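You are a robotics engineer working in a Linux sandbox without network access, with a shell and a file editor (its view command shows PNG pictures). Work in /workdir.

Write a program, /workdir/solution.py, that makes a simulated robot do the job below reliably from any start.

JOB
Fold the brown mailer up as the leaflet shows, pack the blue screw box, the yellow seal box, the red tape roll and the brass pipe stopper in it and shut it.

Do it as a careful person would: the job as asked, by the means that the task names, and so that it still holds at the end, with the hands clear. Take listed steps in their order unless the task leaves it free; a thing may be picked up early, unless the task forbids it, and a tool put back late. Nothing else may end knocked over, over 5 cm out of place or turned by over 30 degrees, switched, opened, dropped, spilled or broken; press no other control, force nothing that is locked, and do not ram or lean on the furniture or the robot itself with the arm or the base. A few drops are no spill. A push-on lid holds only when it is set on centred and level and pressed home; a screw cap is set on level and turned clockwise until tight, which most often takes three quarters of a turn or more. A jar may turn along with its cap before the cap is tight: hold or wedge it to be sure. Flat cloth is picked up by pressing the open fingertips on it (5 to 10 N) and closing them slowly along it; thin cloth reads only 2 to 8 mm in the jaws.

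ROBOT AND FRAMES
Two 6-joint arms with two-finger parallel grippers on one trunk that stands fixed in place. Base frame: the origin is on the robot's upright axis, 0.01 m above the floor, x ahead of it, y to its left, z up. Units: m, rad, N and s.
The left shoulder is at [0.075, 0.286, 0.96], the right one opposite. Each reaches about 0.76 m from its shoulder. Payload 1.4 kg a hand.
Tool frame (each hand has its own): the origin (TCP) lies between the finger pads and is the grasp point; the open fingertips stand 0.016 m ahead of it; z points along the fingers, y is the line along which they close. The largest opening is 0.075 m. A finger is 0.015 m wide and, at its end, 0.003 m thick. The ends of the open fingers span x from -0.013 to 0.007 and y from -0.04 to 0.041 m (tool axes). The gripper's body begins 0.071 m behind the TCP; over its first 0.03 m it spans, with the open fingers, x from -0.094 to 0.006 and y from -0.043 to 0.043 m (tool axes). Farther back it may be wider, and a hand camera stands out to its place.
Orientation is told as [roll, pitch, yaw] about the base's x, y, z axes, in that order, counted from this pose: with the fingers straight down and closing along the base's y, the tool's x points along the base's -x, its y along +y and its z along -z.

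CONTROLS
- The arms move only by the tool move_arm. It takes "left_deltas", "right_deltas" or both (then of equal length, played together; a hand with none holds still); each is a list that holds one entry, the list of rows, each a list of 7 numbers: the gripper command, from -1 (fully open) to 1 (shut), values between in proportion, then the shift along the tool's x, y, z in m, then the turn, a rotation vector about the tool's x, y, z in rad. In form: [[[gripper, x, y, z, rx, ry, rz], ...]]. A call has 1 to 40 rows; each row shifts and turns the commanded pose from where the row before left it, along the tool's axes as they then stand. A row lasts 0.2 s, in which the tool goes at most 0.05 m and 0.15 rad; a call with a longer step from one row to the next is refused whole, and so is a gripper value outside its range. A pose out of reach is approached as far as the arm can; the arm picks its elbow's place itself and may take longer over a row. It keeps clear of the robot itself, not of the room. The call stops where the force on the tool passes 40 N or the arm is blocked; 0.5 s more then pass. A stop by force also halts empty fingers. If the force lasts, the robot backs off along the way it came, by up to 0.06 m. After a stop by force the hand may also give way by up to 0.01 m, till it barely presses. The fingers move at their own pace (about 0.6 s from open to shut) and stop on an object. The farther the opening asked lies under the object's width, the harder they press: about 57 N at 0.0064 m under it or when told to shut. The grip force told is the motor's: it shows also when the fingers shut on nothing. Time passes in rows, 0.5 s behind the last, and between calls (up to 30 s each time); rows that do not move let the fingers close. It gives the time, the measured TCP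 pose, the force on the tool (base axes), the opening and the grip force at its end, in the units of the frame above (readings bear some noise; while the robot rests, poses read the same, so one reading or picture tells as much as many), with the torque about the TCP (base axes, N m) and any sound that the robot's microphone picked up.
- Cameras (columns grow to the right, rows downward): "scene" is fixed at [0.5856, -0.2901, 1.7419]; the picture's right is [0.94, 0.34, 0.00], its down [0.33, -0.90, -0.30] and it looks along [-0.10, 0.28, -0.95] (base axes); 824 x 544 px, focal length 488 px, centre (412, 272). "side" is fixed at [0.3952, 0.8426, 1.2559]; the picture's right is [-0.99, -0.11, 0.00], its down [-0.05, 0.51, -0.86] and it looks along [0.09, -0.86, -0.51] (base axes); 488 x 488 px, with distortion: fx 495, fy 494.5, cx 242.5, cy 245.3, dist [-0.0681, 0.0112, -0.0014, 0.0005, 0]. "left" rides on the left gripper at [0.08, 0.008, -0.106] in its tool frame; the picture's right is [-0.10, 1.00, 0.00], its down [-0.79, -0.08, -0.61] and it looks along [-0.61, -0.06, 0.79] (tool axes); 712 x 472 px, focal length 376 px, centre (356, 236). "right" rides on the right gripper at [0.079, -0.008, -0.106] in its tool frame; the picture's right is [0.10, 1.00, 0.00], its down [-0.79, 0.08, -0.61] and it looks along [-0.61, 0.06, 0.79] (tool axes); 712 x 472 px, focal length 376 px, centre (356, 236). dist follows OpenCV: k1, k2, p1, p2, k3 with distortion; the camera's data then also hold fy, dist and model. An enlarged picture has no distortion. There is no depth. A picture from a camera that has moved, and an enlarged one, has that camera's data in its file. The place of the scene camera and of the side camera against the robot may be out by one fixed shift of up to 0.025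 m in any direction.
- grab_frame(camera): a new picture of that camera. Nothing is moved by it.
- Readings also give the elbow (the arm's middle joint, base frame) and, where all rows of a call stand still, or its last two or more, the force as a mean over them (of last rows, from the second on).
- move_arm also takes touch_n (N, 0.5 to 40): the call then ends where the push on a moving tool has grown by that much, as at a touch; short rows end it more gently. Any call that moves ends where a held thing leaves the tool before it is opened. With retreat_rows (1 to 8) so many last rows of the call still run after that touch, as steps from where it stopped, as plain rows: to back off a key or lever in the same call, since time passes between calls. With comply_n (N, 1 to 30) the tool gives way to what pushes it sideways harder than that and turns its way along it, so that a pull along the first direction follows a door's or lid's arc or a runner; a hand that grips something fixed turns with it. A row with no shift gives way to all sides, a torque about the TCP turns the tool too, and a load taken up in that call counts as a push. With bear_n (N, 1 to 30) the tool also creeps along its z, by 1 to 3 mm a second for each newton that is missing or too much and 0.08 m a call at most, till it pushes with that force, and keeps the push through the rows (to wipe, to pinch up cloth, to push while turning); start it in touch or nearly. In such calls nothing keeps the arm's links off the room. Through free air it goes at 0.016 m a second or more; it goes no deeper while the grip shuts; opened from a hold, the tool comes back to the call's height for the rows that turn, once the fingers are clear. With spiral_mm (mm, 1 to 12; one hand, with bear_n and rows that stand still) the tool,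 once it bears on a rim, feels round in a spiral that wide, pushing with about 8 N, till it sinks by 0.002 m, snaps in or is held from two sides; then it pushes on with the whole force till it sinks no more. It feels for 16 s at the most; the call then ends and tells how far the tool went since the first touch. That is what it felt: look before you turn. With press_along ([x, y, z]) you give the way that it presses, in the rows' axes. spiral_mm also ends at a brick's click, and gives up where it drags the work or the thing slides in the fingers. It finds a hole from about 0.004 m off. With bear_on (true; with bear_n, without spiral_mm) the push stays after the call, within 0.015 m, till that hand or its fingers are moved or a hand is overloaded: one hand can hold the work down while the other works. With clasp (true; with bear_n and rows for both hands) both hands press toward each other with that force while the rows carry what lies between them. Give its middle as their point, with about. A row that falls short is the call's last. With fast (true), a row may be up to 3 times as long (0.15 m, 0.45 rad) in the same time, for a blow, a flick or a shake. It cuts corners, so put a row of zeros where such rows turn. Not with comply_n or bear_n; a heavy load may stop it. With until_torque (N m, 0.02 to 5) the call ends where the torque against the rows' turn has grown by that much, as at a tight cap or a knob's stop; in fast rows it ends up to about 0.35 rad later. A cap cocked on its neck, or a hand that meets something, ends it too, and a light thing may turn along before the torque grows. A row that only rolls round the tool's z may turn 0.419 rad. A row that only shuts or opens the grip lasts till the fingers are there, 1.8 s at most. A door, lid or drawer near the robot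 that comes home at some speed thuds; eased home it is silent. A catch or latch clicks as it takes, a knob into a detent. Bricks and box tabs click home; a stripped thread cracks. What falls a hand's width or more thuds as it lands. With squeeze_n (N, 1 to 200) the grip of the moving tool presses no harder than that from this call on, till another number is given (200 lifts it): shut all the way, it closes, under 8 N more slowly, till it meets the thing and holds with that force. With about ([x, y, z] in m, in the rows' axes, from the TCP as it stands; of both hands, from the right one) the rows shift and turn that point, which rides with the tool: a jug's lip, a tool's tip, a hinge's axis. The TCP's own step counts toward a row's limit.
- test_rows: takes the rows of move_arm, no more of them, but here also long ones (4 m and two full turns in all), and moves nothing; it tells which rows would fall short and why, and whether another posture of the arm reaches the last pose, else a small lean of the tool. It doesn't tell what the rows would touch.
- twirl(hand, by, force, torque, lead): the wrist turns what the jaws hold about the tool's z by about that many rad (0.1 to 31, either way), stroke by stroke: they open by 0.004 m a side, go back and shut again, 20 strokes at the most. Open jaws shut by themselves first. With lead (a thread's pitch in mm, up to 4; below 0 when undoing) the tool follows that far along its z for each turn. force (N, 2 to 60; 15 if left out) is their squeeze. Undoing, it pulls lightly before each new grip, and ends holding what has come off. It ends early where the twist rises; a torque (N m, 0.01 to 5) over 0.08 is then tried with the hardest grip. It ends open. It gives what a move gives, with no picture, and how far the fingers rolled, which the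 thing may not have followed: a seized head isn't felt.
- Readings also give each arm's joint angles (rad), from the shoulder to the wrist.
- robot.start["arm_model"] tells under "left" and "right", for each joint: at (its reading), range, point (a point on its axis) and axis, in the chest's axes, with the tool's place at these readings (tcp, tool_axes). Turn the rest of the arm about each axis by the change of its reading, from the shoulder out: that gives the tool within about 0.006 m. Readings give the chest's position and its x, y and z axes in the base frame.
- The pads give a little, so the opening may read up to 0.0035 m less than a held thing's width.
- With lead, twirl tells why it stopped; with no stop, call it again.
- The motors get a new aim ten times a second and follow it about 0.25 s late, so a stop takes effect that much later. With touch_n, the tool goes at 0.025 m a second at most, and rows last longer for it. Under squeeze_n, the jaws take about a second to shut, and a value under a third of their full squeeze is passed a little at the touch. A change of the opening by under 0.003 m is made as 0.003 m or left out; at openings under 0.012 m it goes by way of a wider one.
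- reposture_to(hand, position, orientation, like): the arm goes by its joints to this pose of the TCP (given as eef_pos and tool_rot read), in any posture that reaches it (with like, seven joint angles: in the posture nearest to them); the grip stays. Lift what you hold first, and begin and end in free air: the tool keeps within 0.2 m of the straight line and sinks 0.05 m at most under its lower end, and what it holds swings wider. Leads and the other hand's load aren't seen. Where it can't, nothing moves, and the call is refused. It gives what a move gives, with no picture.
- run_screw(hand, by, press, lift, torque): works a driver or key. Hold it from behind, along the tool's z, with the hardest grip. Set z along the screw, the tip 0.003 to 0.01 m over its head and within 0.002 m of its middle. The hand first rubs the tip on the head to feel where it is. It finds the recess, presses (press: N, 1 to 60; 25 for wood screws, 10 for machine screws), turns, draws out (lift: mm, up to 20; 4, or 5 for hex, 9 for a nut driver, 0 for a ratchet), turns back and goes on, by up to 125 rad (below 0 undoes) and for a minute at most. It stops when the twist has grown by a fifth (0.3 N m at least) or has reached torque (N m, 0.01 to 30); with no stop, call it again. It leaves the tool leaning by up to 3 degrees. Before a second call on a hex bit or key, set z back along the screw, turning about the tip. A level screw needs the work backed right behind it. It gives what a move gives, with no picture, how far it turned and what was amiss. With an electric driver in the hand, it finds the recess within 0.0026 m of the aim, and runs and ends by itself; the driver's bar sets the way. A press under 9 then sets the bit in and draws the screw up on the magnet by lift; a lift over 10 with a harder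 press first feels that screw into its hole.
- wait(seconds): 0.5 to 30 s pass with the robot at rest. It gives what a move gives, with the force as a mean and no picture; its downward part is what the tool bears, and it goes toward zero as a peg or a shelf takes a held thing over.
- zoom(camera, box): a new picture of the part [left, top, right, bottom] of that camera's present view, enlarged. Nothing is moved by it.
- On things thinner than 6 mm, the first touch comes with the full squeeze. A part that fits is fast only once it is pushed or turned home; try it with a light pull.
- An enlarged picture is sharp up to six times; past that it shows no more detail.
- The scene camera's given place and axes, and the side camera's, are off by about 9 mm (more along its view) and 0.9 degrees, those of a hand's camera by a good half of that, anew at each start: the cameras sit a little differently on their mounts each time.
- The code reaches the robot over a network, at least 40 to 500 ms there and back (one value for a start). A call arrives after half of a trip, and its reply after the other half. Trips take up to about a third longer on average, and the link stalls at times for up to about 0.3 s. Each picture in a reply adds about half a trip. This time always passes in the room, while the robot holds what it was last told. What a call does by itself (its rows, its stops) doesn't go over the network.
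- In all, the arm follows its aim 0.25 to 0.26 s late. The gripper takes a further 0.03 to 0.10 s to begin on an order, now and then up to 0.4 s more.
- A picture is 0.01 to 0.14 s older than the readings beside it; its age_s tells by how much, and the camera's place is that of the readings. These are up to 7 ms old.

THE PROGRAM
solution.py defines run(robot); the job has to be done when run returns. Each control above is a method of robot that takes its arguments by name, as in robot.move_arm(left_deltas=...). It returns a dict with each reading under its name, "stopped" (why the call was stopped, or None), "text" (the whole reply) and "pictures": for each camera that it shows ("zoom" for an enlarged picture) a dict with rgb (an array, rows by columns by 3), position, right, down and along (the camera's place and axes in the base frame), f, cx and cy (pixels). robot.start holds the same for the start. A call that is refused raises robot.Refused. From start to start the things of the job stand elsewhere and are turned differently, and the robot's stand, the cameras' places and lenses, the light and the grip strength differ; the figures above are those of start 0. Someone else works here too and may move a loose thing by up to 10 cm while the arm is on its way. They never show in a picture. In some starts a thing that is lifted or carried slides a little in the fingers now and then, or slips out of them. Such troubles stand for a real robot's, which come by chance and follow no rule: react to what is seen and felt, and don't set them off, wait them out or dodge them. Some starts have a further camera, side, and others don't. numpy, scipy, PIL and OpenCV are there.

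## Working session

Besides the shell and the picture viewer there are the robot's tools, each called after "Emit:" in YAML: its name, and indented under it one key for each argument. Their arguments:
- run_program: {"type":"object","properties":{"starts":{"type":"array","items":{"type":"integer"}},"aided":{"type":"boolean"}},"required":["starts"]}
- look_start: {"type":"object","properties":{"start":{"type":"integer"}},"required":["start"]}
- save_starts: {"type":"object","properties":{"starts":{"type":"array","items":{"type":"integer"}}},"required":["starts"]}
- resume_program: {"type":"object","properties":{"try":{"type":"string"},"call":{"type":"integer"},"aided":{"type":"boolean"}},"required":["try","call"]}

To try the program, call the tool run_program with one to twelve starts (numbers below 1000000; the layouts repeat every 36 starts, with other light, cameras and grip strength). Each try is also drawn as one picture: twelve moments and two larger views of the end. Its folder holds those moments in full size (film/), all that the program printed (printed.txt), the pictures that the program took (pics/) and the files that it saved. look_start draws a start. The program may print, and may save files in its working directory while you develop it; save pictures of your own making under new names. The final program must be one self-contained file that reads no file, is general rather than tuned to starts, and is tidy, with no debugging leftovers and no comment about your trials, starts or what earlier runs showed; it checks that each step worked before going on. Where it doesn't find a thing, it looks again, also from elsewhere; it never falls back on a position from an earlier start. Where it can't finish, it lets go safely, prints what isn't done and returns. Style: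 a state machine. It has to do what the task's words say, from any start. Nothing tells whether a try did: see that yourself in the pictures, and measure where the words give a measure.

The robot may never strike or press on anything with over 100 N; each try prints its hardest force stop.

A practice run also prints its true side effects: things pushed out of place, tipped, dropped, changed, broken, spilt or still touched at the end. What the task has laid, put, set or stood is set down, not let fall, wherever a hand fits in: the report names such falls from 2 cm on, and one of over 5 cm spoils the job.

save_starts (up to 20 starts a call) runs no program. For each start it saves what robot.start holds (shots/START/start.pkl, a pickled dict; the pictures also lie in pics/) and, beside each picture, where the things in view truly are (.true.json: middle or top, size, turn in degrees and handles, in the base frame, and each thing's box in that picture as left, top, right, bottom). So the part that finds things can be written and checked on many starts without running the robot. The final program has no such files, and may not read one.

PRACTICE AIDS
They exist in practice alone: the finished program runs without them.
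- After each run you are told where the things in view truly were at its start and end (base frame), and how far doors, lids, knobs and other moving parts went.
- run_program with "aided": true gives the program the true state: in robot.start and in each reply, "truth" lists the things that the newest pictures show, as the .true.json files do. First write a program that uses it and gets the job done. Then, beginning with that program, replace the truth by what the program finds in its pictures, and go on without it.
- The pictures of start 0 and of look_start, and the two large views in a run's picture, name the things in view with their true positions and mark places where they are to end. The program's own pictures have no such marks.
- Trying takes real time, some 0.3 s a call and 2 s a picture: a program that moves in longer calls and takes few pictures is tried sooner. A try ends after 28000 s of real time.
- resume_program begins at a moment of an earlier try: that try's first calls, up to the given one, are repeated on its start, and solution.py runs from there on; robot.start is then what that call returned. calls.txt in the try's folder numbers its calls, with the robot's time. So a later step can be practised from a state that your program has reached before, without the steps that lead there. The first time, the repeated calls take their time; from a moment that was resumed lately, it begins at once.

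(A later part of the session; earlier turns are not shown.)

```bash
cd /workdir && cat src/10_geometry.py src/20_arm.py src/30_mailer.py
```

```text
"""Folds a flat mailer blank into a box, packs four things into it and shuts it.

Lengths are in mm, forces in N; angles are in degrees except for joint angles.
"""
import re
from dataclasses import dataclass, field, replace
from itertools import product

import cv2
import numpy as np
from scipy import ndimage
from scipy.optimize import least_squares
from scipy.spatial.distance import cdist
from scipy.spatial.transform import Rotation

# ---------------------------------------------------------------- geometry

DEG = np.pi / 180
X, Y, Z = np.eye(3)


def sin(angle):
    return np.sin(angle * DEG)


def cos(angle):
    return np.cos(angle * DEG)


def dot(a, b):
    return (a * b).sum(-1)


def cross(a, b):
    a, b = np.asarray(a), np.asarray(b)
    return a[..., [1, 2, 0]] * b[..., [2, 0, 1]] - a[..., [2, 0, 1]] * b[..., [1, 2, 0]]


def norm(v):
    return np.sqrt(np.square(v).sum(-1))


def unit(v):
    v = np.asarray(v, float)
    return v / np.maximum(norm(v), 1e-9)[..., None]


def turn(axis, radians, origin=(0, 0, 0)):
    """Frames at origin, turned about the coordinate axis of that number."""
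    radians = np.asarray(radians, float)
    out = np.zeros(radians.shape + (4, 4))
    i, j = (axis + 1) % 3, (axis + 2) % 3
    out[..., axis, axis] = out[..., 3, 3] = 1
    out[..., i, i] = out[..., j, j] = np.cos(radians)
    out[..., j, i] = np.sin(radians)
    out[..., i, j] = -np.sin(radians)
    out[..., :3, 3] = origin
    return out


def shift(x=0., y=0., z=0.):
    return turn(0, 0, (x, y, z))


def level(x, y, z, yaw):
    return turn(2, yaw * DEG, (x, y, z))


def heading(frame):
    return np.arctan2(frame[1, 0], frame[0, 0]) / DEG


def axes(origin, x, z):
    """The frame with this z axis whose x axis lies nearest to the one given."""
    y = unit(cross(z, x))
    out = shift(*origin)
    out[:3, :3] = np.c_[cross(y, unit(z)), y, unit(z)]
    return out


def from_vector(v):
    out = shift(*v[:3])
    out[:3, :3] = Rotation.from_rotvec(np.asarray(v[3:6]) * DEG).as_matrix()
    return out


def to_vector(frame):
    return np.r_[frame[:3, 3], Rotation.from_matrix(frame[:3, :3]).as_rotvec() / DEG]


inv = np.linalg.inv


def apply(frame, points):
    return np.asarray(points, float) @ frame[:3, :3].T + frame[:3, 3]


def between(a, b, part):
    return a @ from_vector(to_vector(inv(a) @ b) * part)


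def box_distance(points, low, high):
    d = np.maximum(np.asarray(low) - points, points - np.asarray(high))
    return norm(np.maximum(d, 0)) + np.minimum(d.max(-1), 0)


class Setback(Exception):
    """A step did not work."""
# ---------------------------------------------------------------- arms

SIDES = ('left', 'right')
OPEN = 75
TIP = np.array([0, 0, 18.])
SERVO = np.array([250, 300, 200, 12.8, 12.8, 10.2])         # N m / rad
FLEX = np.array([.04, .04, .04, .35, .45, .4]) * DEG        # behind the motors, per N m
PLAY = np.array([.1, .1, .15, .2, .2, .2]) * DEG
MASSES = [(1, 1.47, (0, 0, 130)), (2, .98, (120, 0, 55)), (3, .47, (60, 0, 50)),
          (4, .4, (35, 0, 0)), (5, .75, (5, 0, 75))]
TRUNK = [((-200, -432, 790), (166, 432, 882)), ((-140, -40, 0), (5, 40, 2000))]
FINGER = np.array([(1, 1, 12, 3), (3, 3, -4, 4), (-17, 3, -4, 4), (0, 6, -22, 6), (-33, 6, -22, 6),
                   (-2, 8, -40, 8), (-25, 8, -40, 8), (-49, 8, -40, 8), (-5, 11, -58, 11),
                   (-45, 11, -58, 11), (-85, 11, -62, 11), (-3, 13, -76, 12), (-45, 13, -76, 12),
                   (-87, 13, -76, 12)], float)
BLADES = 16     # so many of an arm's balls, the first ones, stand for the blades of the fingers


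@dataclass
class Step:
    """Where the tool shall truly be, and the force that it shall exert with its point `at`."""
    pose: np.ndarray
    width: float
    force: np.ndarray = field(default_factory=lambda: np.zeros(3))
    at: np.ndarray = field(default_factory=lambda: TIP)
    angles: dict = field(default_factory=dict)      # the folds that have changed by this step

    def moved(self, by):
        return replace(self, pose=by @ self.pose)

    def back(self, distance, width):
        return replace(self, pose=self.pose @ shift(z=-distance), width=width, force=np.zeros(3))

    def folding(self, angles):
        return replace(self, angles=angles)


def rod(a, b, radius, count):
    return np.c_[np.linspace(a, b, count), np.full(count, radius)]


def carried(frames, point):
    return (frames[..., :3, :3] @ np.asarray(point, float)[..., None])[..., 0] + frames[..., :3, 3]


class Arm:
    """Kinematics, give and calibration of one arm; all of it works on stacks of poses too."""

    def __init__(self, side, start):
        self.side = side
        self.sign = 1 if side == 'left' else -1
        self.shoulder = np.array([60, 300 * self.sign, 960.])
        self.low, self.high = np.delete(start['arm_model'][side]['range'], 2, 0).T
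        self.offset, self.flex, self.tip = np.zeros(6), FLEX, TIP
        self.note(start)
        self.mount = inv(self.read) @ camera_pose(start['pictures'][side])
        self.drawn_mount = self.mount.copy()
        self.order, self.opening = self.read, self.width

    def note(self, reply):
        def reading(name):
            return np.array(reply[f'{self.side}_{name}'])
        self.read = shift(*reading('eef_pos') * 1000)
        self.read[:3, :3] = Rotation.from_euler('xyz', reading('tool_rot')).as_matrix() * [-1, 1, -1]
        self.force, self.torque = reading('ft_force'), reading('wrist_torque')
        self.width = float(reading('width')) * 1000

    def links(self, q):
        s, q = self.sign, np.moveaxis(q, -1, 0)
        out = [turn(2, -s * q[0], self.shoulder)]
        for step in (turn(1, q[1], (20, 0, 0)), turn(1, q[2] - np.pi / 2, (0, 0, 264)),
                     turn(1, q[3], (245, 0, 60)), turn(2, s * (q[4] - np.pi / 2), (74, 0, 0)),
                     turn(1, np.pi / 2) @ turn(2, -s * q[5]), shift(44, 0, 166.3)):
            out.append(out[-1] @ step)
        return out

    def tool(self, q):
        return self.links(q)[-1]

    def joints(self, pose):
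        s, x, z = self.sign, pose[..., :3, 0], pose[..., :3, 2]
        wrist = pose[..., :3, 3] - 44 * x - 166.3 * z - self.shoulder
        outward = unit(wrist * [1, 1, 0])
        across = cross(Z, outward)
        lean = np.clip(dot(z, across), -1, 1)
        link = unit(z - lean[..., None] * across)
        under = cross(across, link)
        far, high = dot(wrist - 74 * link, outward) - 20, (wrist - 74 * link)[..., 2]
        upper, fore = 264, np.hypot(245, 60)
        bend = np.arccos(np.clip((far ** 2 + high ** 2 - upper ** 2 - fore ** 2) / (2 * upper * fore), -1, 1))
        second = np.arctan2(far, high) - np.arctan2(fore * np.sin(bend), upper + fore * np.cos(bend))
        third = bend + np.arctan2(60, 245)
        return np.stack([-s * np.arctan2(outward[..., 1], outward[..., 0]), second, third,
                         np.arctan2(-link[..., 2], dot(link, outward)) - second - third + np.pi / 2,
                         np.pi / 2 + s * np.arcsin(lean),
                         -s * np.arctan2(dot(cross(under, x), z), dot(under, x))], -1)

    def leeway(self, q):
        """How far, in rad, the joints are from their stops and the elbow from being stretched."""
        return np.minimum(np.minimum(q - self.low, self.high - q).min(-1), q[..., 2] - .5)

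    def torques(self, links, point, force, torque=(0, 0, 0)):
        s = self.sign
        lines = [(2, -s), (1, 1), (1, 1), (1, 1), (2, s), (2, -s)]
        return np.stack([k * dot(link[..., :3, i], cross(point - link[..., :3, 3], force) / 1000 + torque)
                         for link, (i, k) in zip(links, lines)], -1)

    def sag(self, q, load=0.):
        """What the joints truly stand at beyond their readings."""
        links = self.links(q)
        for k, mass, centre in MASSES:
            load = load + self.torques(links, carried(links[k], centre), -9.81 * mass * Z) * (np.arange(6) <= k)
        return self.offset + self.flex * load + PLAY * np.tanh(load / .2)

    def pose(self, loaded=True):
        """The tool's true pose by the last readings."""
        q = self.joints(self.read)
        load = self.torques(self.links(q), self.read[:3, 3], self.force, self.torque)
        return self.tool(q + self.sag(q, load * loaded))

    def aim(self, steps):
        """For each step the true joint angles, and those that have to be ordered for it."""
        poses = np.array([step.pose for step in steps])
        q = self.joints(poses)
        load = self.torques(self.links(q), carried(poses, [step.at for step in steps]),
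                            -np.array([step.force for step in steps]))
        return q, q - self.sag(q, load) - load / SERVO

    def balls(self, q, width):
        """Centres and radii of balls that cover the arm, from the fingertips up."""
        half = np.r_[FINGER + [0, width / 2, 0, 0],
                     [(x, y, -76, 12) for x in (-3, -30, -60, -87) for y in (10, 32)]]
        hand = np.r_[np.stack([half, half * [1, -1, 1, 1]], 1).reshape(-1, 4),
                     rod((-44, 0, -105), (-44, 0, -170), 30, 4), rod((0, 0, -125), (60, 0, -125), 8, 4),
                     [(89, 0, -118, 24)]]
        parts = [(6, hand), (3, rod((74, 0, 45), (74, 0, 85), 32, 3)), (3, rod((0, 0, 0), (40, 0, 50), 38, 3)),
                 (2, rod((10, 0, 60), (215, 0, 60), 35, 7)), (1, rod((0, 0, 90), (0, 0, 264), 42, 5))]
        links = self.links(q)
        return (np.concatenate([carried(links[k][..., None, :, :], part[:, :3]) for k, part in parts], -2),
                np.concatenate([part[:, 3] for _, part in parts]))
# ---------------------------------------------------------------- the mailer
# Its frame lies in the middle of the base: x toward the right wall, y toward the lid, z up.

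CARD = 2.8
SIGN = {'left': -1, 'right': 1}


@dataclass
class Panel:
    parent: str
    pivot: tuple        # a point on the crease
    outward: tuple      # from the crease across the panel, as the blank lies flat
    outline: list       # counterclockwise


def mirrored(outline):
    return [(-x, y) for x, y in reversed(outline)]


def cut_panels():
    def whole(half):
        return half + mirrored(half)
    panels = {
        'base': Panel('', (0, 0), (0, 1), whole([(93.2, -56.5), (93.2, 56.5)])),
        'front wall': Panel('base', (0, -56.5), (0, -1),
                            whole([(4, -110.8), (8, -113.5), (11, -120.7), (90, -120.7), (90, -56.5)])),
        'back wall': Panel('base', (0, 56.5), (0, 1), whole([(90, 56.5), (90, 121.5)])),
        'lid': Panel('back wall', (0, 121.5), (0, 1), whole([(82, 121.5), (82, 231.3)])),
        'tuck': Panel('lid', (0, 231.3), (0, 1),
                      whole([(77.3, 231.3), (77.3, 269), (75.7, 277), (71.4, 283.4), (65, 287.8), (57, 289.3)]))}
    ear = [(90, 59.5), (138, 59.5), (142, 63.5), (142, 102.7), (117.8, 116.8), (90, 118.7)]
    right = {
        'front ear': ('front wall', (90, -80), [(x, -y) for x, y in reversed(ear)]),
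        'back ear': ('back wall', (90, 80), ear),
        'outer wall': ('base', (93.2, 0),
                       [(93.2, -56.5), (97, -57.7), (158.2, -57.7), (158.2, 57.7), (97, 57.7), (93.2, 56.5)]),
        'wall top': ('{} outer wall', (158.2, 0), [(158.2, -53.7), (165.2, -53.5), (165.2, 53.5), (158.2, 53.7)]),
        'inner wall': ('{} wall top', (165.2, 0), [(165.2, -53.5), (227, -50.7), (227, 50.7), (165.2, 53.5)]),
        'wing': ('lid', (82, 187), [(82, 123.7), (91, 125), (100, 128.5), (109.5, 135), (119, 144),
                                    (128.5, 156), (137.7, 170.5), (137.7, 204.5), (82, 224)])}
    for (side, k), (name, (parent, (x, y), outline)) in product(SIGN.items(), right.items()):
        panels[f'{side} {name}'] = Panel(parent.format(side), (k * x, y), (k, 0),
                                         outline if k > 0 else mirrored(outline))
    return panels


PANELS = cut_panels()
NAMES = list(PANELS)
SLOTS = [[(x, y), (x, y + 23.6), (x + 4.7, y + 23.6), (x + 4.7, y)] for x in (-88.7, 84) for y in (-41.3, 17.7)]


def draw_plan():
    """The number of the panel at each half millimetre of the flat blank, or -1."""
    plan = np.full((1200, 1200), -1, np.int16)
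    for number, outline in [*enumerate(panel.outline for panel in PANELS.values()), *product([-1], SLOTS)]:
        cv2.fillPoly(plan, [np.round(np.array(outline) * 2 + 600).astype(np.int32)], number)
    return plan


PLAN = draw_plan()


def panel_at(points):
    column, row = np.moveaxis(np.clip(np.round(points[..., :2] * 2 + 600), 0, 1199).astype(int), -1, 0)
    return PLAN[row, column]


def sample_edges():
    """Points along the rims of all panels: panel number, place, outward direction, cut or crease."""
    rows = []
    for number, outline in [*enumerate(panel.outline for panel in PANELS.values()), *product([0], SLOTS)]:
        corners = np.c_[outline, np.zeros(len(outline))]
        for a, b in zip(corners, np.roll(corners, -1, 0)):
            along = unit(b - a)
            if norm(b - a) > 8:
                rows += [(number, *a + along * s, *cross(along, Z)) for s in np.arange(2, norm(b - a) - 1.5, 3)]
    rows = np.array(rows)
    rows = rows[(abs(rows[:, 1]) < 226) | (abs(abs(rows[:, 2]) - 29.5) > 13)]       # leave the tabs out
    return rows[:, 0].astype(int), rows[:, 1:4], rows[:, 4:], panel_at(rows[:, 1:4] + rows[:, 4:]) < 0


EDGE_PANEL, EDGE_POINT, EDGE_OUT, EDGE_CUT = sample_edges()


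def panel_frames(angles):
    """What takes each panel from its place in the flat blank to where these fold angles put it."""
    frames = {'': np.eye(4)}
    for name, panel in PANELS.items():
        x, y = panel.outward
        fold = turn(abs(x), (y - x) * angles.get(name, 0) * DEG, (*panel.pivot, 0))
        frames[name] = frames[panel.parent] @ fold @ shift(-panel.pivot[0], -panel.pivot[1])
    return np.array([frames[name] for name in NAMES])


def first_hit(frames, eye, points):
    """Where the rays from the eye through the points first meet card: 1 is at the point."""
    nearest = np.full(len(points), np.inf)
    for number, back in enumerate(inv(frames)):
        start, way = apply(back, eye), (points - eye) @ back[:3, :3].T
        part = -start[2] / np.where(abs(way[:, 2]) < 1e-9, 1e-9, way[:, 2])
        hit = (part > 0) & (panel_at(start + part[:, None] * way) == number)
        nearest = np.minimum(nearest, np.where(hit, part, np.inf))
    return nearest


BOUNDS = np.array([[[[*pick(panel.outline, 0), k * CARD / 2]] for panel in PANELS.values()]
                   for pick, k in ((np.min, -1), (np.max, 1))])


def card_distance(frames, points):
    local = (points.reshape(-1, 3) - frames[:, None, :3, 3]) @ frames[:, :3, :3]
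    return box_distance(local, *BOUNDS).min(0).reshape(points.shape[:-1])


def span(name):
    """How far a panel reaches from its crease."""
    panel = PANELS[name]
    return dot(np.subtract(panel.outline, panel.pivot), panel.outward).max()


def crease(name, angles=None, along=0):
    """The frame of a panel's crease: x outward in its parent's plane, y along it, z to the inside."""
    panel = PANELS[name]
    parent = panel_frames(angles or {})[NAMES.index(panel.parent)]
    return parent @ axes((*panel.pivot, 0), (*panel.outward, 0), Z) @ shift(y=along)


def rest_after(angle):
    """The angle to which a crease springs back from this one."""
    return max(0, .6 * (angle - 15))


def moment(name, angle):
    """The N mm that it takes to bend a crease on to this angle."""
    length = np.ptp(dot(np.array(PANELS[name].outline), PANELS[name].outward[::-1]))
    return 2.8 * length * (angle - rest_after(angle)) * DEG
```

```bash
cd /workdir && cat src/50_cell.py
```

```text
# ---------------------------------------------------------------- moving and looking

def other(side):
    return SIDES[side == 'left']


class Cell:
    """The robot at the table, and what it knows about the mailer."""

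    def __init__(self, robot):
        self.robot = robot
        self.arms = {side: Arm(side, robot.start) for side in SIDES}
        self.place = level(380, 0, 750, 0)      # the middle of the arms' reach: where the search begins
        self.height = self.place[2, 3]
        self.angles = {}
        self.scene_error = np.eye(4)
        self.shots = []
        self.heard = ''

    def call(self, name, **arguments):
        reply = getattr(self.robot, name)(**arguments)
        for side, arm in self.arms.items():
            if side + '_eef_pos' in reply:
                arm.note(reply)
        return reply

    def send(self, orders, pace, spin, **options):
        """Plays lists of (pose, opening), one for each hand, with at most pace and spin to a row."""
        marks = {side: [(self.arms[side].order, None)] for side in orders}
        for k in range(max(map(len, orders.values()))):
            goals = {side: path[min(k, len(path) - 1)] for side, path in orders.items()}
            ways = [to_vector(inv(marks[side][-1][0]) @ goals[side][0]) for side in orders]
            count = int(max(max(norm(way[:3]) / pace, norm(way[3:]) / spin) for way in ways) - 1e-6) + 1
            for side, (pose, opening) in goals.items():
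                marks[side] += [(between(marks[side][-1][0], pose, (i + 1) / count), opening) for i in range(count)]
        rows = {side + '_deltas': [[[float(np.clip(1 - 2 * opening / OPEN, -1, 1)),
                                     *(to_vector(inv(last) @ pose) * np.repeat([.001, DEG], 3)).tolist()]
                                    for (last, _), (pose, opening) in zip(path, path[1:41])]]
                for side, path in marks.items()}
        reply = self.call('move_arm', **rows, **options)
        self.heard += reply['text']
        trouble = reply['stopped'] or 'out of reach' in reply['text'] and 'a pose was out of reach'
        eased = re.search(r'row (\d+).*left the tool', trouble or '')     # card that gives way feels like a loss
        done = int(eased[1]) if eased else 40
        rest = {side: path[done + 1:] or path[-1:] for side, path in marks.items()}
        for side, arm in self.arms.items():
            if side in marks:
                arm.order, arm.opening = marks[side][:done + 1][-1]
            if reply['stopped'] or trouble and side in marks:
                rest.setdefault(side, [(arm.order, arm.opening)])
                arm.order = arm.read
        if trouble and not eased:
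            raise Setback(trouble)
        if eased or max(map(len, marks.values())) > done + 1:
            self.send(rest, pace, spin)

    def move(self, paths, pace=12, spin=6, squeeze=200):
        """Takes each hand named in paths through its steps."""
        orders = {}
        for side, steps in paths.items():
            arm = self.arms[side]
            q = arm.aim(steps)[1]
            if arm.leeway(q).min() < .005 or self.room(side, q, steps[0].width, None) < 0:
                raise Setback(f'the {side} arm cannot make this move')
            orders[side] = [(pose, step.width) for pose, step in zip(arm.tool(q), steps)]
        self.send(orders, pace, spin, squeeze_n=squeeze)

    def sweep(self, side, steps=None):
        """Centres and radii of balls that cover an arm along these steps, or as it stands."""
        arm = self.arms[side]
        q = np.concatenate(arm.aim(steps)) if steps else arm.joints(np.array([arm.read, arm.order]))
        centres, radii = arm.balls(q, max(step.width for step in steps) if steps else arm.width)
        return centres.reshape(-1, 3), np.tile(radii, len(q))

    def room(self, side, q, width, beside):
        """The least distance of the arm, at these joint angles, from the trunk and from the balls beside it."""
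        centres, radii = self.arms[side].balls(q, width)
        nearest = np.min([box_distance(centres, *box) for box in TRUNK], 0)
        if beside:
            apart = cdist(centres.reshape(-1, 3), beside[0]) - beside[1]
            nearest = np.minimum(nearest, apart.min(1).reshape(nearest.shape) - 4)
        return (nearest - radii).min()

    def clearance(self, side, q, width, first=0, angles=None):
        """The least distance of the arm's balls, from the first on, from the table and the mailer."""
        centres, radii = self.arms[side].balls(q, width)
        frames = self.place @ panel_frames({**self.angles, **(angles or {})})
        nearest = np.minimum(card_distance(frames, centres), centres[..., 2] - self.place[2, 3])
        return (nearest - radii)[..., first:].min()

    def ease(self, side, steps, beside=None):
        """How comfortably a hand can make these steps, its fingers touching the work; below 0 it cannot."""
        arm, width = self.arms[side], max(step.width for step in steps)
        leeway = arm.leeway(arm.joints(np.array([step.pose for step in steps]))).min()
        if leeway < 0:
            return leeway - 1
        true, ordered = arm.aim(steps)
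        both = np.r_[true, ordered]
        return min(arm.leeway(both).min(), self.room(side, both, width, beside) / 150,
                   *(self.clearance(side, q, step.width, BLADES, step.angles) / 50 for q, step in zip(true, steps)))

    def travel(self, side, step):
        """Takes a hand through free air to a step."""
        arm = self.arms[side]
        start, end = arm.joints(arm.order), arm.aim([step])[1][0]
        width = max(arm.width, step.width)

        def free(q):
            return min(self.room(side, q, width, self.sweep(other(side))), arm.leeway(q).min() * 500,
                       self.clearance(side, q + arm.offset, width))

        def raised(q, height):
            pose = arm.tool(q)
            inward = unit((arm.shoulder - pose[:3, 3]) * [1, 1, 0]) * height * .3
            return np.clip(arm.joints(shift(*inward + height * Z) @ pose), arm.low + .05, arm.high - .05)
        need, chance = min(15, free(start) - 2, free(end) - 2), np.random.default_rng(0)
        routes = [[]] + [[raised(start, a), raised(end, b)]
                         for a, b in sorted(product((0, 50, 110, 180), repeat=2), key=sum)]
        routes += [[raised(start, 50), raised((start + end) / 2, 120) + chance.normal(0, .4, 6), raised(end, 50)]
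                   for _ in range(60)]
        for route in routes:
            marks = [start, *route, end]
            path = np.concatenate([np.linspace(a, b, int(abs(b - a).max() / .09) + 2)[1:]
                                   for a, b in zip(marks, marks[1:])])
            if free(path) >= need:
                self.send({side: [(pose, step.width) for pose in arm.tool(path)]}, 48, 8.4, squeeze_n=200)
                if norm(to_vector(inv(arm.order) @ arm.read) / np.repeat([8, 3], 3)) > 1:
                    arm.order = arm.read
                return
        raise Setback(f'the {side} arm finds no free way')

    def park(self, side):
        arm = self.arms[side]
        pose = level(150, 580 * arm.sign, 1000, 69 * arm.sign) @ turn(1, np.pi)
        if norm(arm.pose(False)[:3, 3] - pose[:3, 3]) > 40:
            self.travel(side, Step(pose, OPEN))

    def view(self, camera, box=None):
        """A new picture, with the parts that the robot hides marked."""
        reply = (self.call('grab_frame', camera=camera) if box is None else
                 self.call('zoom', camera=camera, box=[int(edge) for edge in box]))
        picture = reply['pictures'][camera if box is None else 'zoom']
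        if camera in SIDES:
            arm = self.arms[camera]
            view = View(picture, arm.pose(False) @ arm.mount)
            view.hide_hand(arm.pose(False), arm.width)
        else:
            view = View(picture, self.scene_error @ camera_pose(picture))
            corners = view.project(np.array(list(product(*zip(*TRUNK[0])))))[0]
            cv2.fillPoly(view.seen, [cv2.convexHull(corners[1::2].astype(np.int32))], 0)
        for side, arm in self.arms.items():
            if side != camera:
                view.hide_balls(*arm.balls(arm.joints(arm.pose(False)), arm.width))
        return view

    def overhead(self, point, radius):
        """An enlarged picture from the scene camera of what lies within radius of a point."""
        picture = self.robot.start['pictures']['scene']
        size = np.array(picture['rgb'].shape[1::-1])
        x, y, depth = apply(inv(self.scene_error @ camera_pose(picture)), point)
        half = size / size[1] * min(radius * picture['f'] / depth, size[1] / 2 - 1)
        middle = np.clip([picture['cx'], picture['cy']] + picture['f'] * np.array([x, y]) / depth, half, size - half)
        return self.view('scene', [*middle - half, *middle + half])

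    def match(self, view, free=None, doubt=(10, 10, 1, .15, .15, 4)):
        """The best fit of the mailer to a view; free names panels and the angles that they may have."""
        flat, fits = level(*self.place[:2, 3], self.height, heading(self.place)), []
        for reach, turns in ((0, [0]), (45, range(-12, 13, 2)), (150, range(-40, 41, 2))):
            place, angles = find_mailer(view, flat, self.angles, reach, turns) if reach else flat, dict(self.angles)
            if free:
                place = fit_mailer(view, place, angles, doubt, (), (14, 8, 4)).place
                for name, choices in free.items():
                    angles[name] = find_angle(view, place, angles, name, choices)[0]
            fits.append(fit_mailer(view, place, angles, doubt, list(free or ()), (14, 8, 4, 3, 3)[bool(free):]))
            if fits[-1].share > .75:
                break
        return max(fits, key=lambda fit: fit.share * fit.matched.sum() ** .5)

    def look(self, camera, free=None):
        """Brings the mailer's place, and the free angles, up to date; tells whether it was recognised."""
        view = self.view(camera) if camera in SIDES else self.overhead(apply(self.place, (0, 50, 0)), 260)
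        fit = self.match(view, free)
        if fit.share < .55 or fit.matched.sum() < 40:
            return None
        self.place, self.angles = fit.place, fit.angles
        return fit

    def gauge(self, side, pose):
        """Takes one picture of the flat blank for the calibration of the arms."""
        arm = self.arms[side]
        self.travel(side, Step(pose, OPEN))
        view = self.view(side)
        flat = level(*self.place[:3, 3], heading(self.place))
        fits = [fit_mailer(view, find_mailer(view, shift(z=rise) @ flat, {}, 75, range(-12, 13, 2)), {},
                           (20, 20, 20, 4, 4, 4), (), (30, 20, 14, 8, 4, 3, 3))
                for rise in ((0,) if any(shot[0] == side for shot in self.shots) else (-25, 0, 25))]
        fit = max(fits, key=lambda fit: fit.share)
        if fit.share > .7 and fit.matched.sum() > 80:
            self.shots.append((side, arm.joints(arm.read), inv(fit.place) @ view.pose,
                               find_camera_place(view, arm.drawn_mount)))
            self.calibrate()

    def calibrate(self):
        """Fits the joints' offsets, the cameras' mounts and the blank's place to the pictures taken."""
        for side, arm in self.arms.items():
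            places = [shot[3] for shot in self.shots if shot[0] == side and shot[3] is not None]
            if places:
                arm.drawn_mount[:3, 3] = np.median(places, 0)
        rough, tips = level(*self.place[:3, 3], heading(self.place)), shift(6, 0, 15.5)

        def misses(v):
            self.place, out = rough @ level(*v[30:]), [v[:30] / np.tile(np.repeat([3, .3, .4], [6, 6, 3]), 2)]
            for arm, part in zip(self.arms.values(), v[:30].reshape(2, 15)):
                arm.offset, arm.flex = part[:6] * DEG, FLEX * (1 + part[6:12])
                arm.mount = tips @ from_vector([0, 0, 0, *part[12:]]) @ inv(tips) @ arm.drawn_mount
                shots = [shot for shot in self.shots if shot[0] == arm.side]
                if shots:
                    q = np.array([shot[1] for shot in shots])
                    seen = self.place @ np.array([shot[2] for shot in shots]) @ inv(arm.mount)
                    out += [to_vector(d) / np.repeat([1, .3], 3) for d in inv(arm.tool(q + arm.sag(q))) @ seen]
            return np.concatenate(out)
        misses(least_squares(misses, np.zeros(34), loss='soft_l1', f_scale=2, max_nfev=12).x)
```

```bash
cd /workdir && cat src/60_hands.py
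```

```text
# ---------------------------------------------------------------- what the hands do

FACE = CARD / 2 + .1    # of the card above its middle
HOVER = 60


@dataclass
class Jaws:
    """A hand that works across a crease: it closes in the x-z plane of a frame on the mailer."""
    cell: Cell
    side: str
    local: np.ndarray
    flip: int       # the camera is on this side along the crease
    pitch: float    # the fingers point this far along the crease
    trim: np.ndarray = field(default_factory=lambda: np.zeros(3))
    ease: float = 0

    @property
    def frame(self):
        return self.cell.place @ self.local @ shift(*self.trim)

    @property
    def arm(self):
        return self.cell.arms[self.side]

    def __call__(self, tilt, width, finger, x, z, force=(0, 0), grip=None, y=0):
        """The step with the tip of the inner (-1) or outer (1) finger, or their middle (0), at x and z.

        With no tilt the fingers point along -z; a positive tilt turns them toward x.
        """
        down = np.array([sin(tilt), 0, -cos(tilt)])
        pose = axes(np.array([x, y, z]) - 5 * abs(sin(self.pitch)) * down,
                    self.flip * (Y * cos(self.pitch) - down * sin(self.pitch)),
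                    down * cos(self.pitch) + Y * sin(self.pitch))
        at = self.arm.tip + Y * self.flip * finger * width / 2
        return Step(self.frame @ pose @ shift(*-at), width if grip is None else grip,
                    self.frame[:3, :3] @ [force[0], 0, force[1]], at)

    def on_flap(self, angle, radius, push=0, grip=0, y=0):
        """The step with the fingers on both faces of the flap, this far from its crease."""
        return self(angle - 90, CARD, 0, radius * cos(angle), radius * sin(angle), (0, -push), grip, y)

    def move(self, steps, **options):
        self.cell.move({self.side: steps}, **options)

    def tip(self, finger=0):
        return apply(inv(self.frame) @ self.arm.pose(), self.arm.tip + Y * self.flip * finger * self.arm.width / 2)

    def tilt(self):
        x, _, z = (inv(self.frame) @ self.arm.pose())[:3, 1] * self.flip
        return np.arctan2(z, x) / DEG

    def force(self):
        return -self.arm.force @ self.frame[:3, :3]

    def land(self, tilt, width, finger, x, z=FACE):
        """Sets the fingertips down on the work and corrects its height by what they find."""
        self.move([self(tilt, width, finger, x, z + 6)])
        for _ in range(3):
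            goal = self(tilt, width, finger, x, z - 1, (0, -7))
            self.move([self(tilt, width, finger, x, z), goal], pace=4)
            above = self.tip()[2] - apply(inv(self.frame) @ goal.pose, self.arm.tip)[2]
            self.trim[2] += np.clip(above - 1, -6, 6)
            if self.force()[2] < -5:
                return
        raise Setback('the fingertips find nothing to stand on')


class Hands(Cell):
    """The ways in which one hand, or both, work the card."""

    def options(self, frames, steps, sides=SIDES, pitches=range(-40, 41, 10), flips=(1, -1), beside=None):
        """The hands and their bearings, beginning with those that make the steps most comfortably."""
        rated = []
        for side, local, flip, pitch in product(sides, frames, flips, pitches):
            jaws = Jaws(self, side, local, flip, pitch)
            jaws.ease = self.ease(side, steps(jaws), beside)
            rated.append(jaws)
        return sorted(rated, key=lambda jaws: abs(jaws.pitch - np.mean(pitches)) / 600
                      - min(jaws.ease, .2) - jaws.ease / 100)

    def choose(self, frames, steps, **choices):
        """The best hand for steps that it makes alone; the other one goes out of its way."""
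        jaws = self.options(frames, steps, **choices)[0]
        if jaws.ease < 0:
            raise Setback('no hand reaches the work')
        self.park(other(jaws.side))
        return jaws

    def choose_pair(self, frames, steps, spots, push=22, **choices):
        """The best hand for the steps; the other one presses the blank to the table at one of the spots."""
        def pressing(jaws):
            return [jaws(0, 60, 0, 0, 85), jaws(0, 60, 0, 0, FACE, (0, -push)).folding(work[-1].angles)]
        pairs, workers = [(-1, None, None)], self.options(frames, steps, **choices)
        for rank, jaws in enumerate(workers):
            if jaws.ease < 0 or sum(better.side == jaws.side for better in workers[:rank]) > 3:
                continue
            work = steps(jaws)
            holder = self.options([level(*spot, 0, yaw) for spot, yaw in product(spots, range(0, 180, 45))], pressing,
                                  [other(jaws.side)], range(-40, 41, 20), beside=self.sweep(jaws.side, work))[0]
            pairs.append((min(jaws.ease, holder.ease), jaws, holder))
            if pairs[-1][0] > .1:
                break
        ease, jaws, holder = max(pairs, key=lambda pair: pair[0])
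        if ease < 0:
            raise Setback('the hands do not reach the work together')
        self.park(jaws.side)
        self.travel(holder.side, pressing(holder)[0])
        holder.land(0, 60, 0, 0)
        holder.move(pressing(holder)[1:])
        return jaws, holder

    def withdraw(self, side):
        """Eases a hand that presses on something, and lifts it off."""
        arm = self.arms[side]
        pose = arm.pose()
        inward = unit((arm.shoulder - pose[:3, 3]) * [1, 1, 0])
        ways = [[Step(shift(*way * far) @ pose, arm.width) for far in (2, 40, 80)]
                for way in (Z, -pose[:3, 2], Z + .4 * inward, Z + .4 * X)]
        self.move({side: max(ways, key=lambda steps: min(.05, self.ease(side, steps[1:], self.sweep(other(side)))))},
                  pace=20)

    def along(self, step, name, angles):
        """The step moved along with a panel as the folds go on to these angles."""
        angles = {**step.angles, **angles}
        before, after = (self.place @ panel_frames({**self.angles, **folds})[NAMES.index(name)]
                         for folds in (step.angles, angles))
        return step.moved(after @ inv(before)).folding(angles)

    def feel_tips(self, side):
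        """Learns by touching the base how far the fingertips stand out."""
        jaws = self.choose([level(0, 0, 0, yaw) for yaw in (0, 90)], lambda jaws: [jaws(0, 30, 0, 0, z) for z in (0, 60)],
                           sides=[side], pitches=range(-30, 31, 15))
        self.travel(side, jaws(0, 30, 0, 0, 40))
        jaws.land(0, 30, 0, 0)
        jaws.arm.tip, jaws.trim = jaws.arm.tip + jaws.trim, np.zeros(3)
        jaws.move([jaws(0, 30, 0, 0, z) for z in (5, HOVER)], pace=20)

    def slide(self, goal):
        """Drags the blank over the table with a fingertip of each hand, as far toward the goal as they reach."""
        def dragging(jaws):
            first = jaws(0, 10, 0, 0, FACE)
            track = [apply(between(self.place, goal, part) @ jaws.local, (0, 0, 0)) for part in np.linspace(0, 1, 5)]
            return [first.back(70, 10)] + [
                replace(first.moved(shift(*point - track[0])), force=5 * unit(point - last) - 14 * Z)
                for last, point in zip(track[:1] + track, track)]
        frames = panel_frames(self.angles)
        spots = [spot for spot in np.array([(130, 0), (-130, 0), (60, 0), (-60, 0), (50, -90), (-50, -90),
                                            (40, 90), (-40, 90), (60, 175), (-60, 175)])
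                 if frames[panel_at(spot)][2, 2] > .999]
        for share in (1, .6, .6, .6):
            goal = between(self.place, goal, share)
            able = [[jaws for spot in spots
                     for jaws in self.options([level(*spot, 0, 90 - heading(self.place) - 30 * SIGN[side])], dragging,
                                              [side], (-20, 0, 20), [1])[:1] if jaws.ease > .05] for side in SIDES]
            pairs = [(min(norm(left.local[:2, 3] - right.local[:2, 3]) / 1000, left.ease,
                          self.ease('right', dragging(right), self.sweep('left', dragging(left)))), left, right)
                     for left, right in product(*able)]
            ease, *hands = max(pairs, key=lambda pair: pair[0], default=[0])
            if ease > .1:
                break
        else:
            raise Setback('the hands cannot drag the blank')
        self.p('slide', share, ease, *[(jaws.local[:2, 3], jaws.pitch) for jaws in hands])
        self.park('right')
        for jaws in hands:
            self.travel(jaws.side, dragging(jaws)[0])
            jaws.land(0, 10, 0, 0)
        self.move({jaws.side: dragging(jaws)[1:] for jaws in hands}, pace=10)
        self.place = goal
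        for side in SIDES:
            self.withdraw(side)
        self.look('left')

    def tow(self, goal):
        """Draws the mailer over the table to the goal by its standing front wall."""
        def steps(jaws):
            over, beside, held = (jaws.on_flap(self.angles['front wall'], radius, 0, grip)
                                  for radius, grip in ((95, 50), (40, 44), (40, 0)))
            ways = [between(self.place, goal, part) @ inv(self.place) for part in np.linspace(0, 1, 6)]
            return [over, beside, *(held.moved(way) for way in ways), beside.moved(ways[-1]), over.moved(ways[-1])]
        jaws = self.choose(grips('front wall'), steps, pitches=range(-20, 21, 10))
        path = steps(jaws)
        self.travel(jaws.side, path[0])
        jaws.move(path[1:2])
        jaws.move(path[2:3] * 3)
        self.expect_card(jaws)
        jaws.move(path[3:-2] + path[-3:-2] * 2 + path[-2:-1] * 2 + path[-1:])
        self.place = goal

    def lift(self, name):
        """Stands on the parent with one finger, catches the flap's edge with the other and tips it up."""
        length, top = span(name), 48
        press, squeeze = (20, 10) if 'ear' in name else (23, 14) if 'inner' in name else (25, 18)
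        width = min(OPEN, length + 16)
        inner, flat = (length - width) * .58, -CARD / width / DEG
        jaws = self.choose(grips(name), lambda jaws: [jaws(0, OPEN, -1, inner, HOVER)] + [
            jaws(tilt, length, -1, 0, FACE, (0, -press)) for tilt in (0, top)], pitches=range(-30, 31, 10))
        self.travel(jaws.side, jaws(0, OPEN, -1, inner, HOVER))
        self.look(jaws.side)
        tilt = flat - .8
        jaws.land(tilt, width, -1, inner)
        for _ in range(3):
            jaws.move([jaws(tilt, width, -1, inner, FACE, (0, -press))], pace=8)
            jaws.trim[2] -= np.clip((jaws.force()[2] + press) / 3.5, -3, 3)
            if abs(jaws.tilt() - flat) < .8:
                break
            tilt -= np.clip(jaws.tilt() - flat, -1, 1)
        jaws.move([jaws(tilt + more, length - inner, -1, inner, FACE, (0, -press), length + 2)
                   for more in (0, 0, .3, .6)], squeeze=squeeze)
        width = jaws.arm.width
        jaws.move([jaws(top * part, width + (length - 3 - width) * part, -1, inner + (width - length) * part,
                        FACE + part, (-.2 * squeeze * sin(top * part), -press), 0)
                   for part in np.r_[-.02, np.linspace(.02, 1, 12)]], squeeze=squeeze)
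        width, inner, rest = jaws.arm.width, jaws.tip(-1)[0] - 1, rest_after(top) - 2
        if width > length - 12:
            back = [jaws(top + (rest - top) * part, width + (length + 3 - width) * part, -1, inner, FACE + 1,
                         (0, -press + (press - 3) * part)) for part in np.linspace(0, 1, 5)]
            back += [jaws(rest, length + 6, -1, inner - 1, 4), jaws(rest / 2, OPEN, -1, inner - 7, 10)]
        else:
            back = [jaws(jaws.tilt(), width, -1, inner, 20)]
        jaws.move(back + [jaws(0, OPEN, -1, -10, HOVER + 10)])
        self.look(jaws.side, {name: range(0, 50, 4)})

    def pinching(self, jaws, name, tilt, depth=20, spare=7):
        """The steps that straddle a raised flap, and those that close on it, which turns it to 90 + tilt."""
        length, start = span(name), self.angles[name]
        depth = min(depth, (length * sin(start) - 1 - spare * abs(sin(tilt))) / cos(tilt))

        def closing(angle, push, more=None, deep=depth):
            width = min(OPEN, depth * np.tan((90 + tilt - angle) * DEG) + CARD)
            return jaws(tilt, width, 1, length * cos(angle) + deep * sin(tilt) + FACE,
                        length * sin(angle) - deep * cos(tilt), (0, -push),
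                        min(OPEN, width + more) if more else 0).folding({name: angle})
        return ([closing(start, 0, 2 * spare + 10, -20), closing(start, 0, 2 * spare)],
                [closing(start, 0)] * 3 + [closing(start + (90 + tilt - start) * part ** 1.5, 3)
                                           for part in np.linspace(.2, 1, 8)])

    def pinch(self, jaws, name, tilt):
        """Takes a raised flap by its faces; gives the grip's distance from the crease."""
        straddle, close = self.pinching(jaws, name, tilt)
        self.travel(jaws.side, straddle[0])
        jaws.move(straddle[1:])
        jaws.move(close, squeeze=25)
        jaws.move(close[-1:] * 2)
        self.expect_card(jaws)
        return jaws.tip()[2] / cos(tilt) - 5 * abs(sin(jaws.pitch))

    @staticmethod
    def expect_card(jaws):
        if not 1 < jaws.arm.width < 6:
            raise Setback('the card is not between the fingers')

    def bend(self, name, top):
        """Pinches a raised flap whose parent lies on the table, turns it over and presses it down to top."""
        length = span(name)

        def pressing(jaws, angle, tilt, width, radius, share=1):
            """The outer fingertip stands on the flap's back."""
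            along, back = np.array([cos(angle), sin(angle)]), np.array([sin(angle), -cos(angle)])
            force = -(back + .8 * sin(angle) * along) * share * moment(name, angle) / radius
            return jaws(tilt, width, 1, *radius * along + FACE * back, force).folding({name: angle})

        def steps(jaws):
            straddle, close = self.pinching(jaws, name, tilt)
            return straddle + [close[-1], jaws.on_flap(turned, length - 18, 5).folding({name: turned}),
                               pressing(jaws, top, 8, 30, length - 18)]
        for turned, tilt in product((150, 140, 130), np.maximum([-25, -12, 0], self.angles[name] - 90)):
            if self.options(grips(name), steps)[0].ease > .08:
                break
        jaws = self.choose(grips(name), steps)
        radius = self.pinch(jaws, name, tilt)
        jaws.move([jaws.on_flap(angle, radius, 5) for angle in np.linspace(90 + tilt, turned, 10)], pace=8)
        self.p('turned', turned, tilt)
        jaws.move([pressing(jaws, *part, radius) for part in np.linspace((turned, turned - 98, 13), (top, 8, 30), 7)],
                  spin=3)
        self.see('iron', apply(jaws.local, (0, 0, 0)), 100)
        rest = rest_after(top)
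        jaws.move([pressing(jaws, angle, 8, width, radius, share)
                   for angle, width, share in np.linspace((top, 30, 1), (rest, 45, 0), 7)[1:]]
                  + [jaws(0, OPEN, 0, 0, length + 25)])
        self.angles[name] = rest
        self.look(jaws.side, {name: range(16, 112, 4)})

    def swing_ear(self, name, top=160):
        """Takes an ear of the standing front wall from above and turns it about its upright crease."""
        down = SIGN[name.split()[0]]

        def at(jaws, angle, height=38, grip=0):
            return jaws.on_flap(angle, 33, 0, grip, down * (23.5 - height)).folding({name: angle})

        def steps(jaws):
            start = max(22, self.angles.get(name, 0))
            swung = [self.along(at(jaws, angle), name, {'front wall': 88}) for angle in np.linspace(start, top, 8)]
            straddle = [jaws(start - 90, CARD, 0, 33, 34 * sin(self.angles[name]), grip=50, y=down * (23.5 - height))
                        for height in (90, 38)]
            return [*straddle, at(jaws, start), *swung]
        jaws, holder = self.choose_pair([crease(name, self.angles)], steps,
                                        [(-down * 45, 5), (-down * 90, 5), (-down * 125, 5)],
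                                        pitches=range(down * 60, down * 121, down * 15))
        self.travel(jaws.side, steps(jaws)[0])
        self.look(jaws.side)
        jaws.move(steps(jaws)[1:2])
        jaws.move(steps(jaws)[2:3] * 3)
        self.expect_card(jaws)
        jaws.move(steps(jaws)[3:])
        rest = rest_after(top)
        jaws.move([at(jaws, angle) for angle in np.linspace(top, rest, 5)[1:]]
                  + [at(jaws, rest, grip=30)] * 2 + [at(jaws, rest, 100, OPEN)])
        self.angles[name] = rest
        self.look(jaws.side, {name: range(0, 104, 4), 'front wall': range(76, 101, 4)})
        self.withdraw(holder.side)

    def raise_side(self, side, holder=None):
        """Takes a side flap by its standing inner wall and creases its outer wall."""
        inner, outer = f'{side} inner wall', f'{side} outer wall'
        tilt = max(-25, self.angles[inner] - 90)

        def raised(jaws, angle, force):
            step = self.along(self.pinching(jaws, inner, tilt)[1][-1], inner,
                              {outer: angle, inner: 90 + tilt + (-80 - tilt) * angle / 90})
            return replace(step, force=jaws.frame[:3, :3] @ [-sin(angle), 0, cos(angle)] * force)

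        def steps(jaws):
            return self.pinching(jaws, inner, tilt)[0] + [raised(jaws, angle, 1 + angle / 45) for angle in range(15, 91, 15)]
        if holder:
            jaws = self.options(grips(inner), steps, [other(holder)], beside=self.sweep(holder))[0]
            self.p('raise', jaws.flip, jaws.pitch, jaws.ease)
            holder = None
        else:
            jaws, holder = self.choose_pair(grips(inner), steps, [(-SIGN[side] * x, 5) for x in (25, 50)])
        self.pinch(jaws, inner, tilt)
        jaws.move(steps(jaws)[2:], pace=8)
        self.see('raised', (0, 0, 0), 160)
        last = raised(jaws, 45, 0)
        jaws.move([raised(jaws, 68, 2), last] + [replace(last, width=40)] * 2 + [last.back(45, OPEN)])
        self.angles[outer] = 45
        self.look(jaws.side, {outer: range(0, 64, 4), inner: range(16, 64, 4)})
        if holder:
            self.withdraw(holder.side)

    def raise_back(self, side, hold):
        """Turns the back wall upright by its ear on this side, and holds it there or lets it spring back."""
        ear, sign, start = f'{side} back ear', SIGN[side], self.angles.get('back wall', 0)

        def at(jaws, angle, grip=0, push=0):
            step = jaws(0, CARD, 0, 0, 24, grip=grip, y=sign * 5).folding({ear: 90})
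            return replace(self.along(step, 'back wall', {'back wall': angle}), force=-push * Z)

        def over(jaws, angle):
            return at(replace(jaws, pitch=sign * (15 - angle)), angle).back(55, 60)

        def steps(jaws):
            return [over(jaws, start), at(jaws, start, 44), at(jaws, start),
                    *(at(jaws, angle, 0, 8) for angle in np.linspace(start, 91, 8))]
        jaws = self.choose([crease(ear, self.angles)], steps, sides=[side], pitches=[-sign * k for k in range(31, 48, 4)])
        self.travel(side, steps(jaws)[0])
        jaws.move(steps(jaws)[1:2])
        jaws.move(steps(jaws)[2:3] * 3)
        self.expect_card(jaws)
        jaws.move(steps(jaws)[3:])
        self.see('up', (0, 0, 0), 160)
        if hold:
            jaws.move([at(jaws, 91, 0, 18)])
            self.angles.update({ear: 90, 'back wall': 90})
            return jaws
        rest = rest_after(90)
        jaws.move([at(jaws, angle, 0, 3) for angle in np.linspace(90, rest, 4)]
                  + [at(jaws, rest, 40)] * 2 + [over(jaws, rest)])
        self.angles['back wall'] = rest
        self.look(side, {'back wall': range(0, 60, 4)})

    def roll(self, side, holder):
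        """Rolls a creased side flap over the ears between the open fingers and closes them till the tabs are in."""
        outer, top, inner = (f'{side} {part}' for part in ('outer wall', 'wall top', 'inner wall'))

        def folded(jaws, angle, radius=32):
            """The inner wall lies at this angle to the table."""
            x, z = -7 + radius * cos(angle) + FACE * sin(angle), 65 + radius * sin(angle) - FACE * cos(angle)
            tilt = (angle - 270) * .45
            return jaws(tilt, (FACE - x) / cos(tilt), -1, x, z, (-5, -5)).folding(
                {outer: 90, top: (angle - 90) / 2, inner: (angle - 90) / 2})

        def steps(jaws):
            return [jaws(-40, OPEN, -1, 90, 90),
                    jaws(-40, OPEN, -1, 40, 88, (-2, 0)).folding({outer: 60, inner: 40}),
                    jaws(-40, OPEN, -1, -5, 85, (-3, -2)).folding({outer: 75, top: 20, inner: 50}),
                    jaws(-40, 60, -1, -30, 75, (-4, -4)).folding({outer: 85, top: 30, inner: 55}),
                    *(folded(jaws, angle) for angle in range(180, 271, 10))]
        jaws = self.options([crease(outer, along=-SIGN[side] * y) for y in (0, 12)], steps, [other(holder)],
                            range(5 * SIGN[side], 46 * SIGN[side], 5 * SIGN[side]), beside=self.sweep(holder))[0]
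        self.p('roll', jaws.flip, jaws.pitch, jaws.ease)
        path = steps(jaws)
        self.travel(jaws.side, path[0])
        for a, b in ((1, 3), (3, 5), (5, 10), (10, 14)):
            jaws.move(path[a:b], pace=6, spin=3)
            self.see('roll', (SIGN[side] * 60, 0, 30), 130)
        jaws.move([jaws(0, 10, 0, -3.5, 33, (0, -15), 0)] * 3)
        self.angles.update(path[-1].angles)
        self.see('rolled', (SIGN[side] * 60, 0, 30), 130)
        return jaws


def grips(name):
    """Where along its crease a flap can be taken: the front wall has a notch in its middle."""
    return [crease(name, along=along) for along in ((-35, 35) if name == 'front wall' else (0,))]
```

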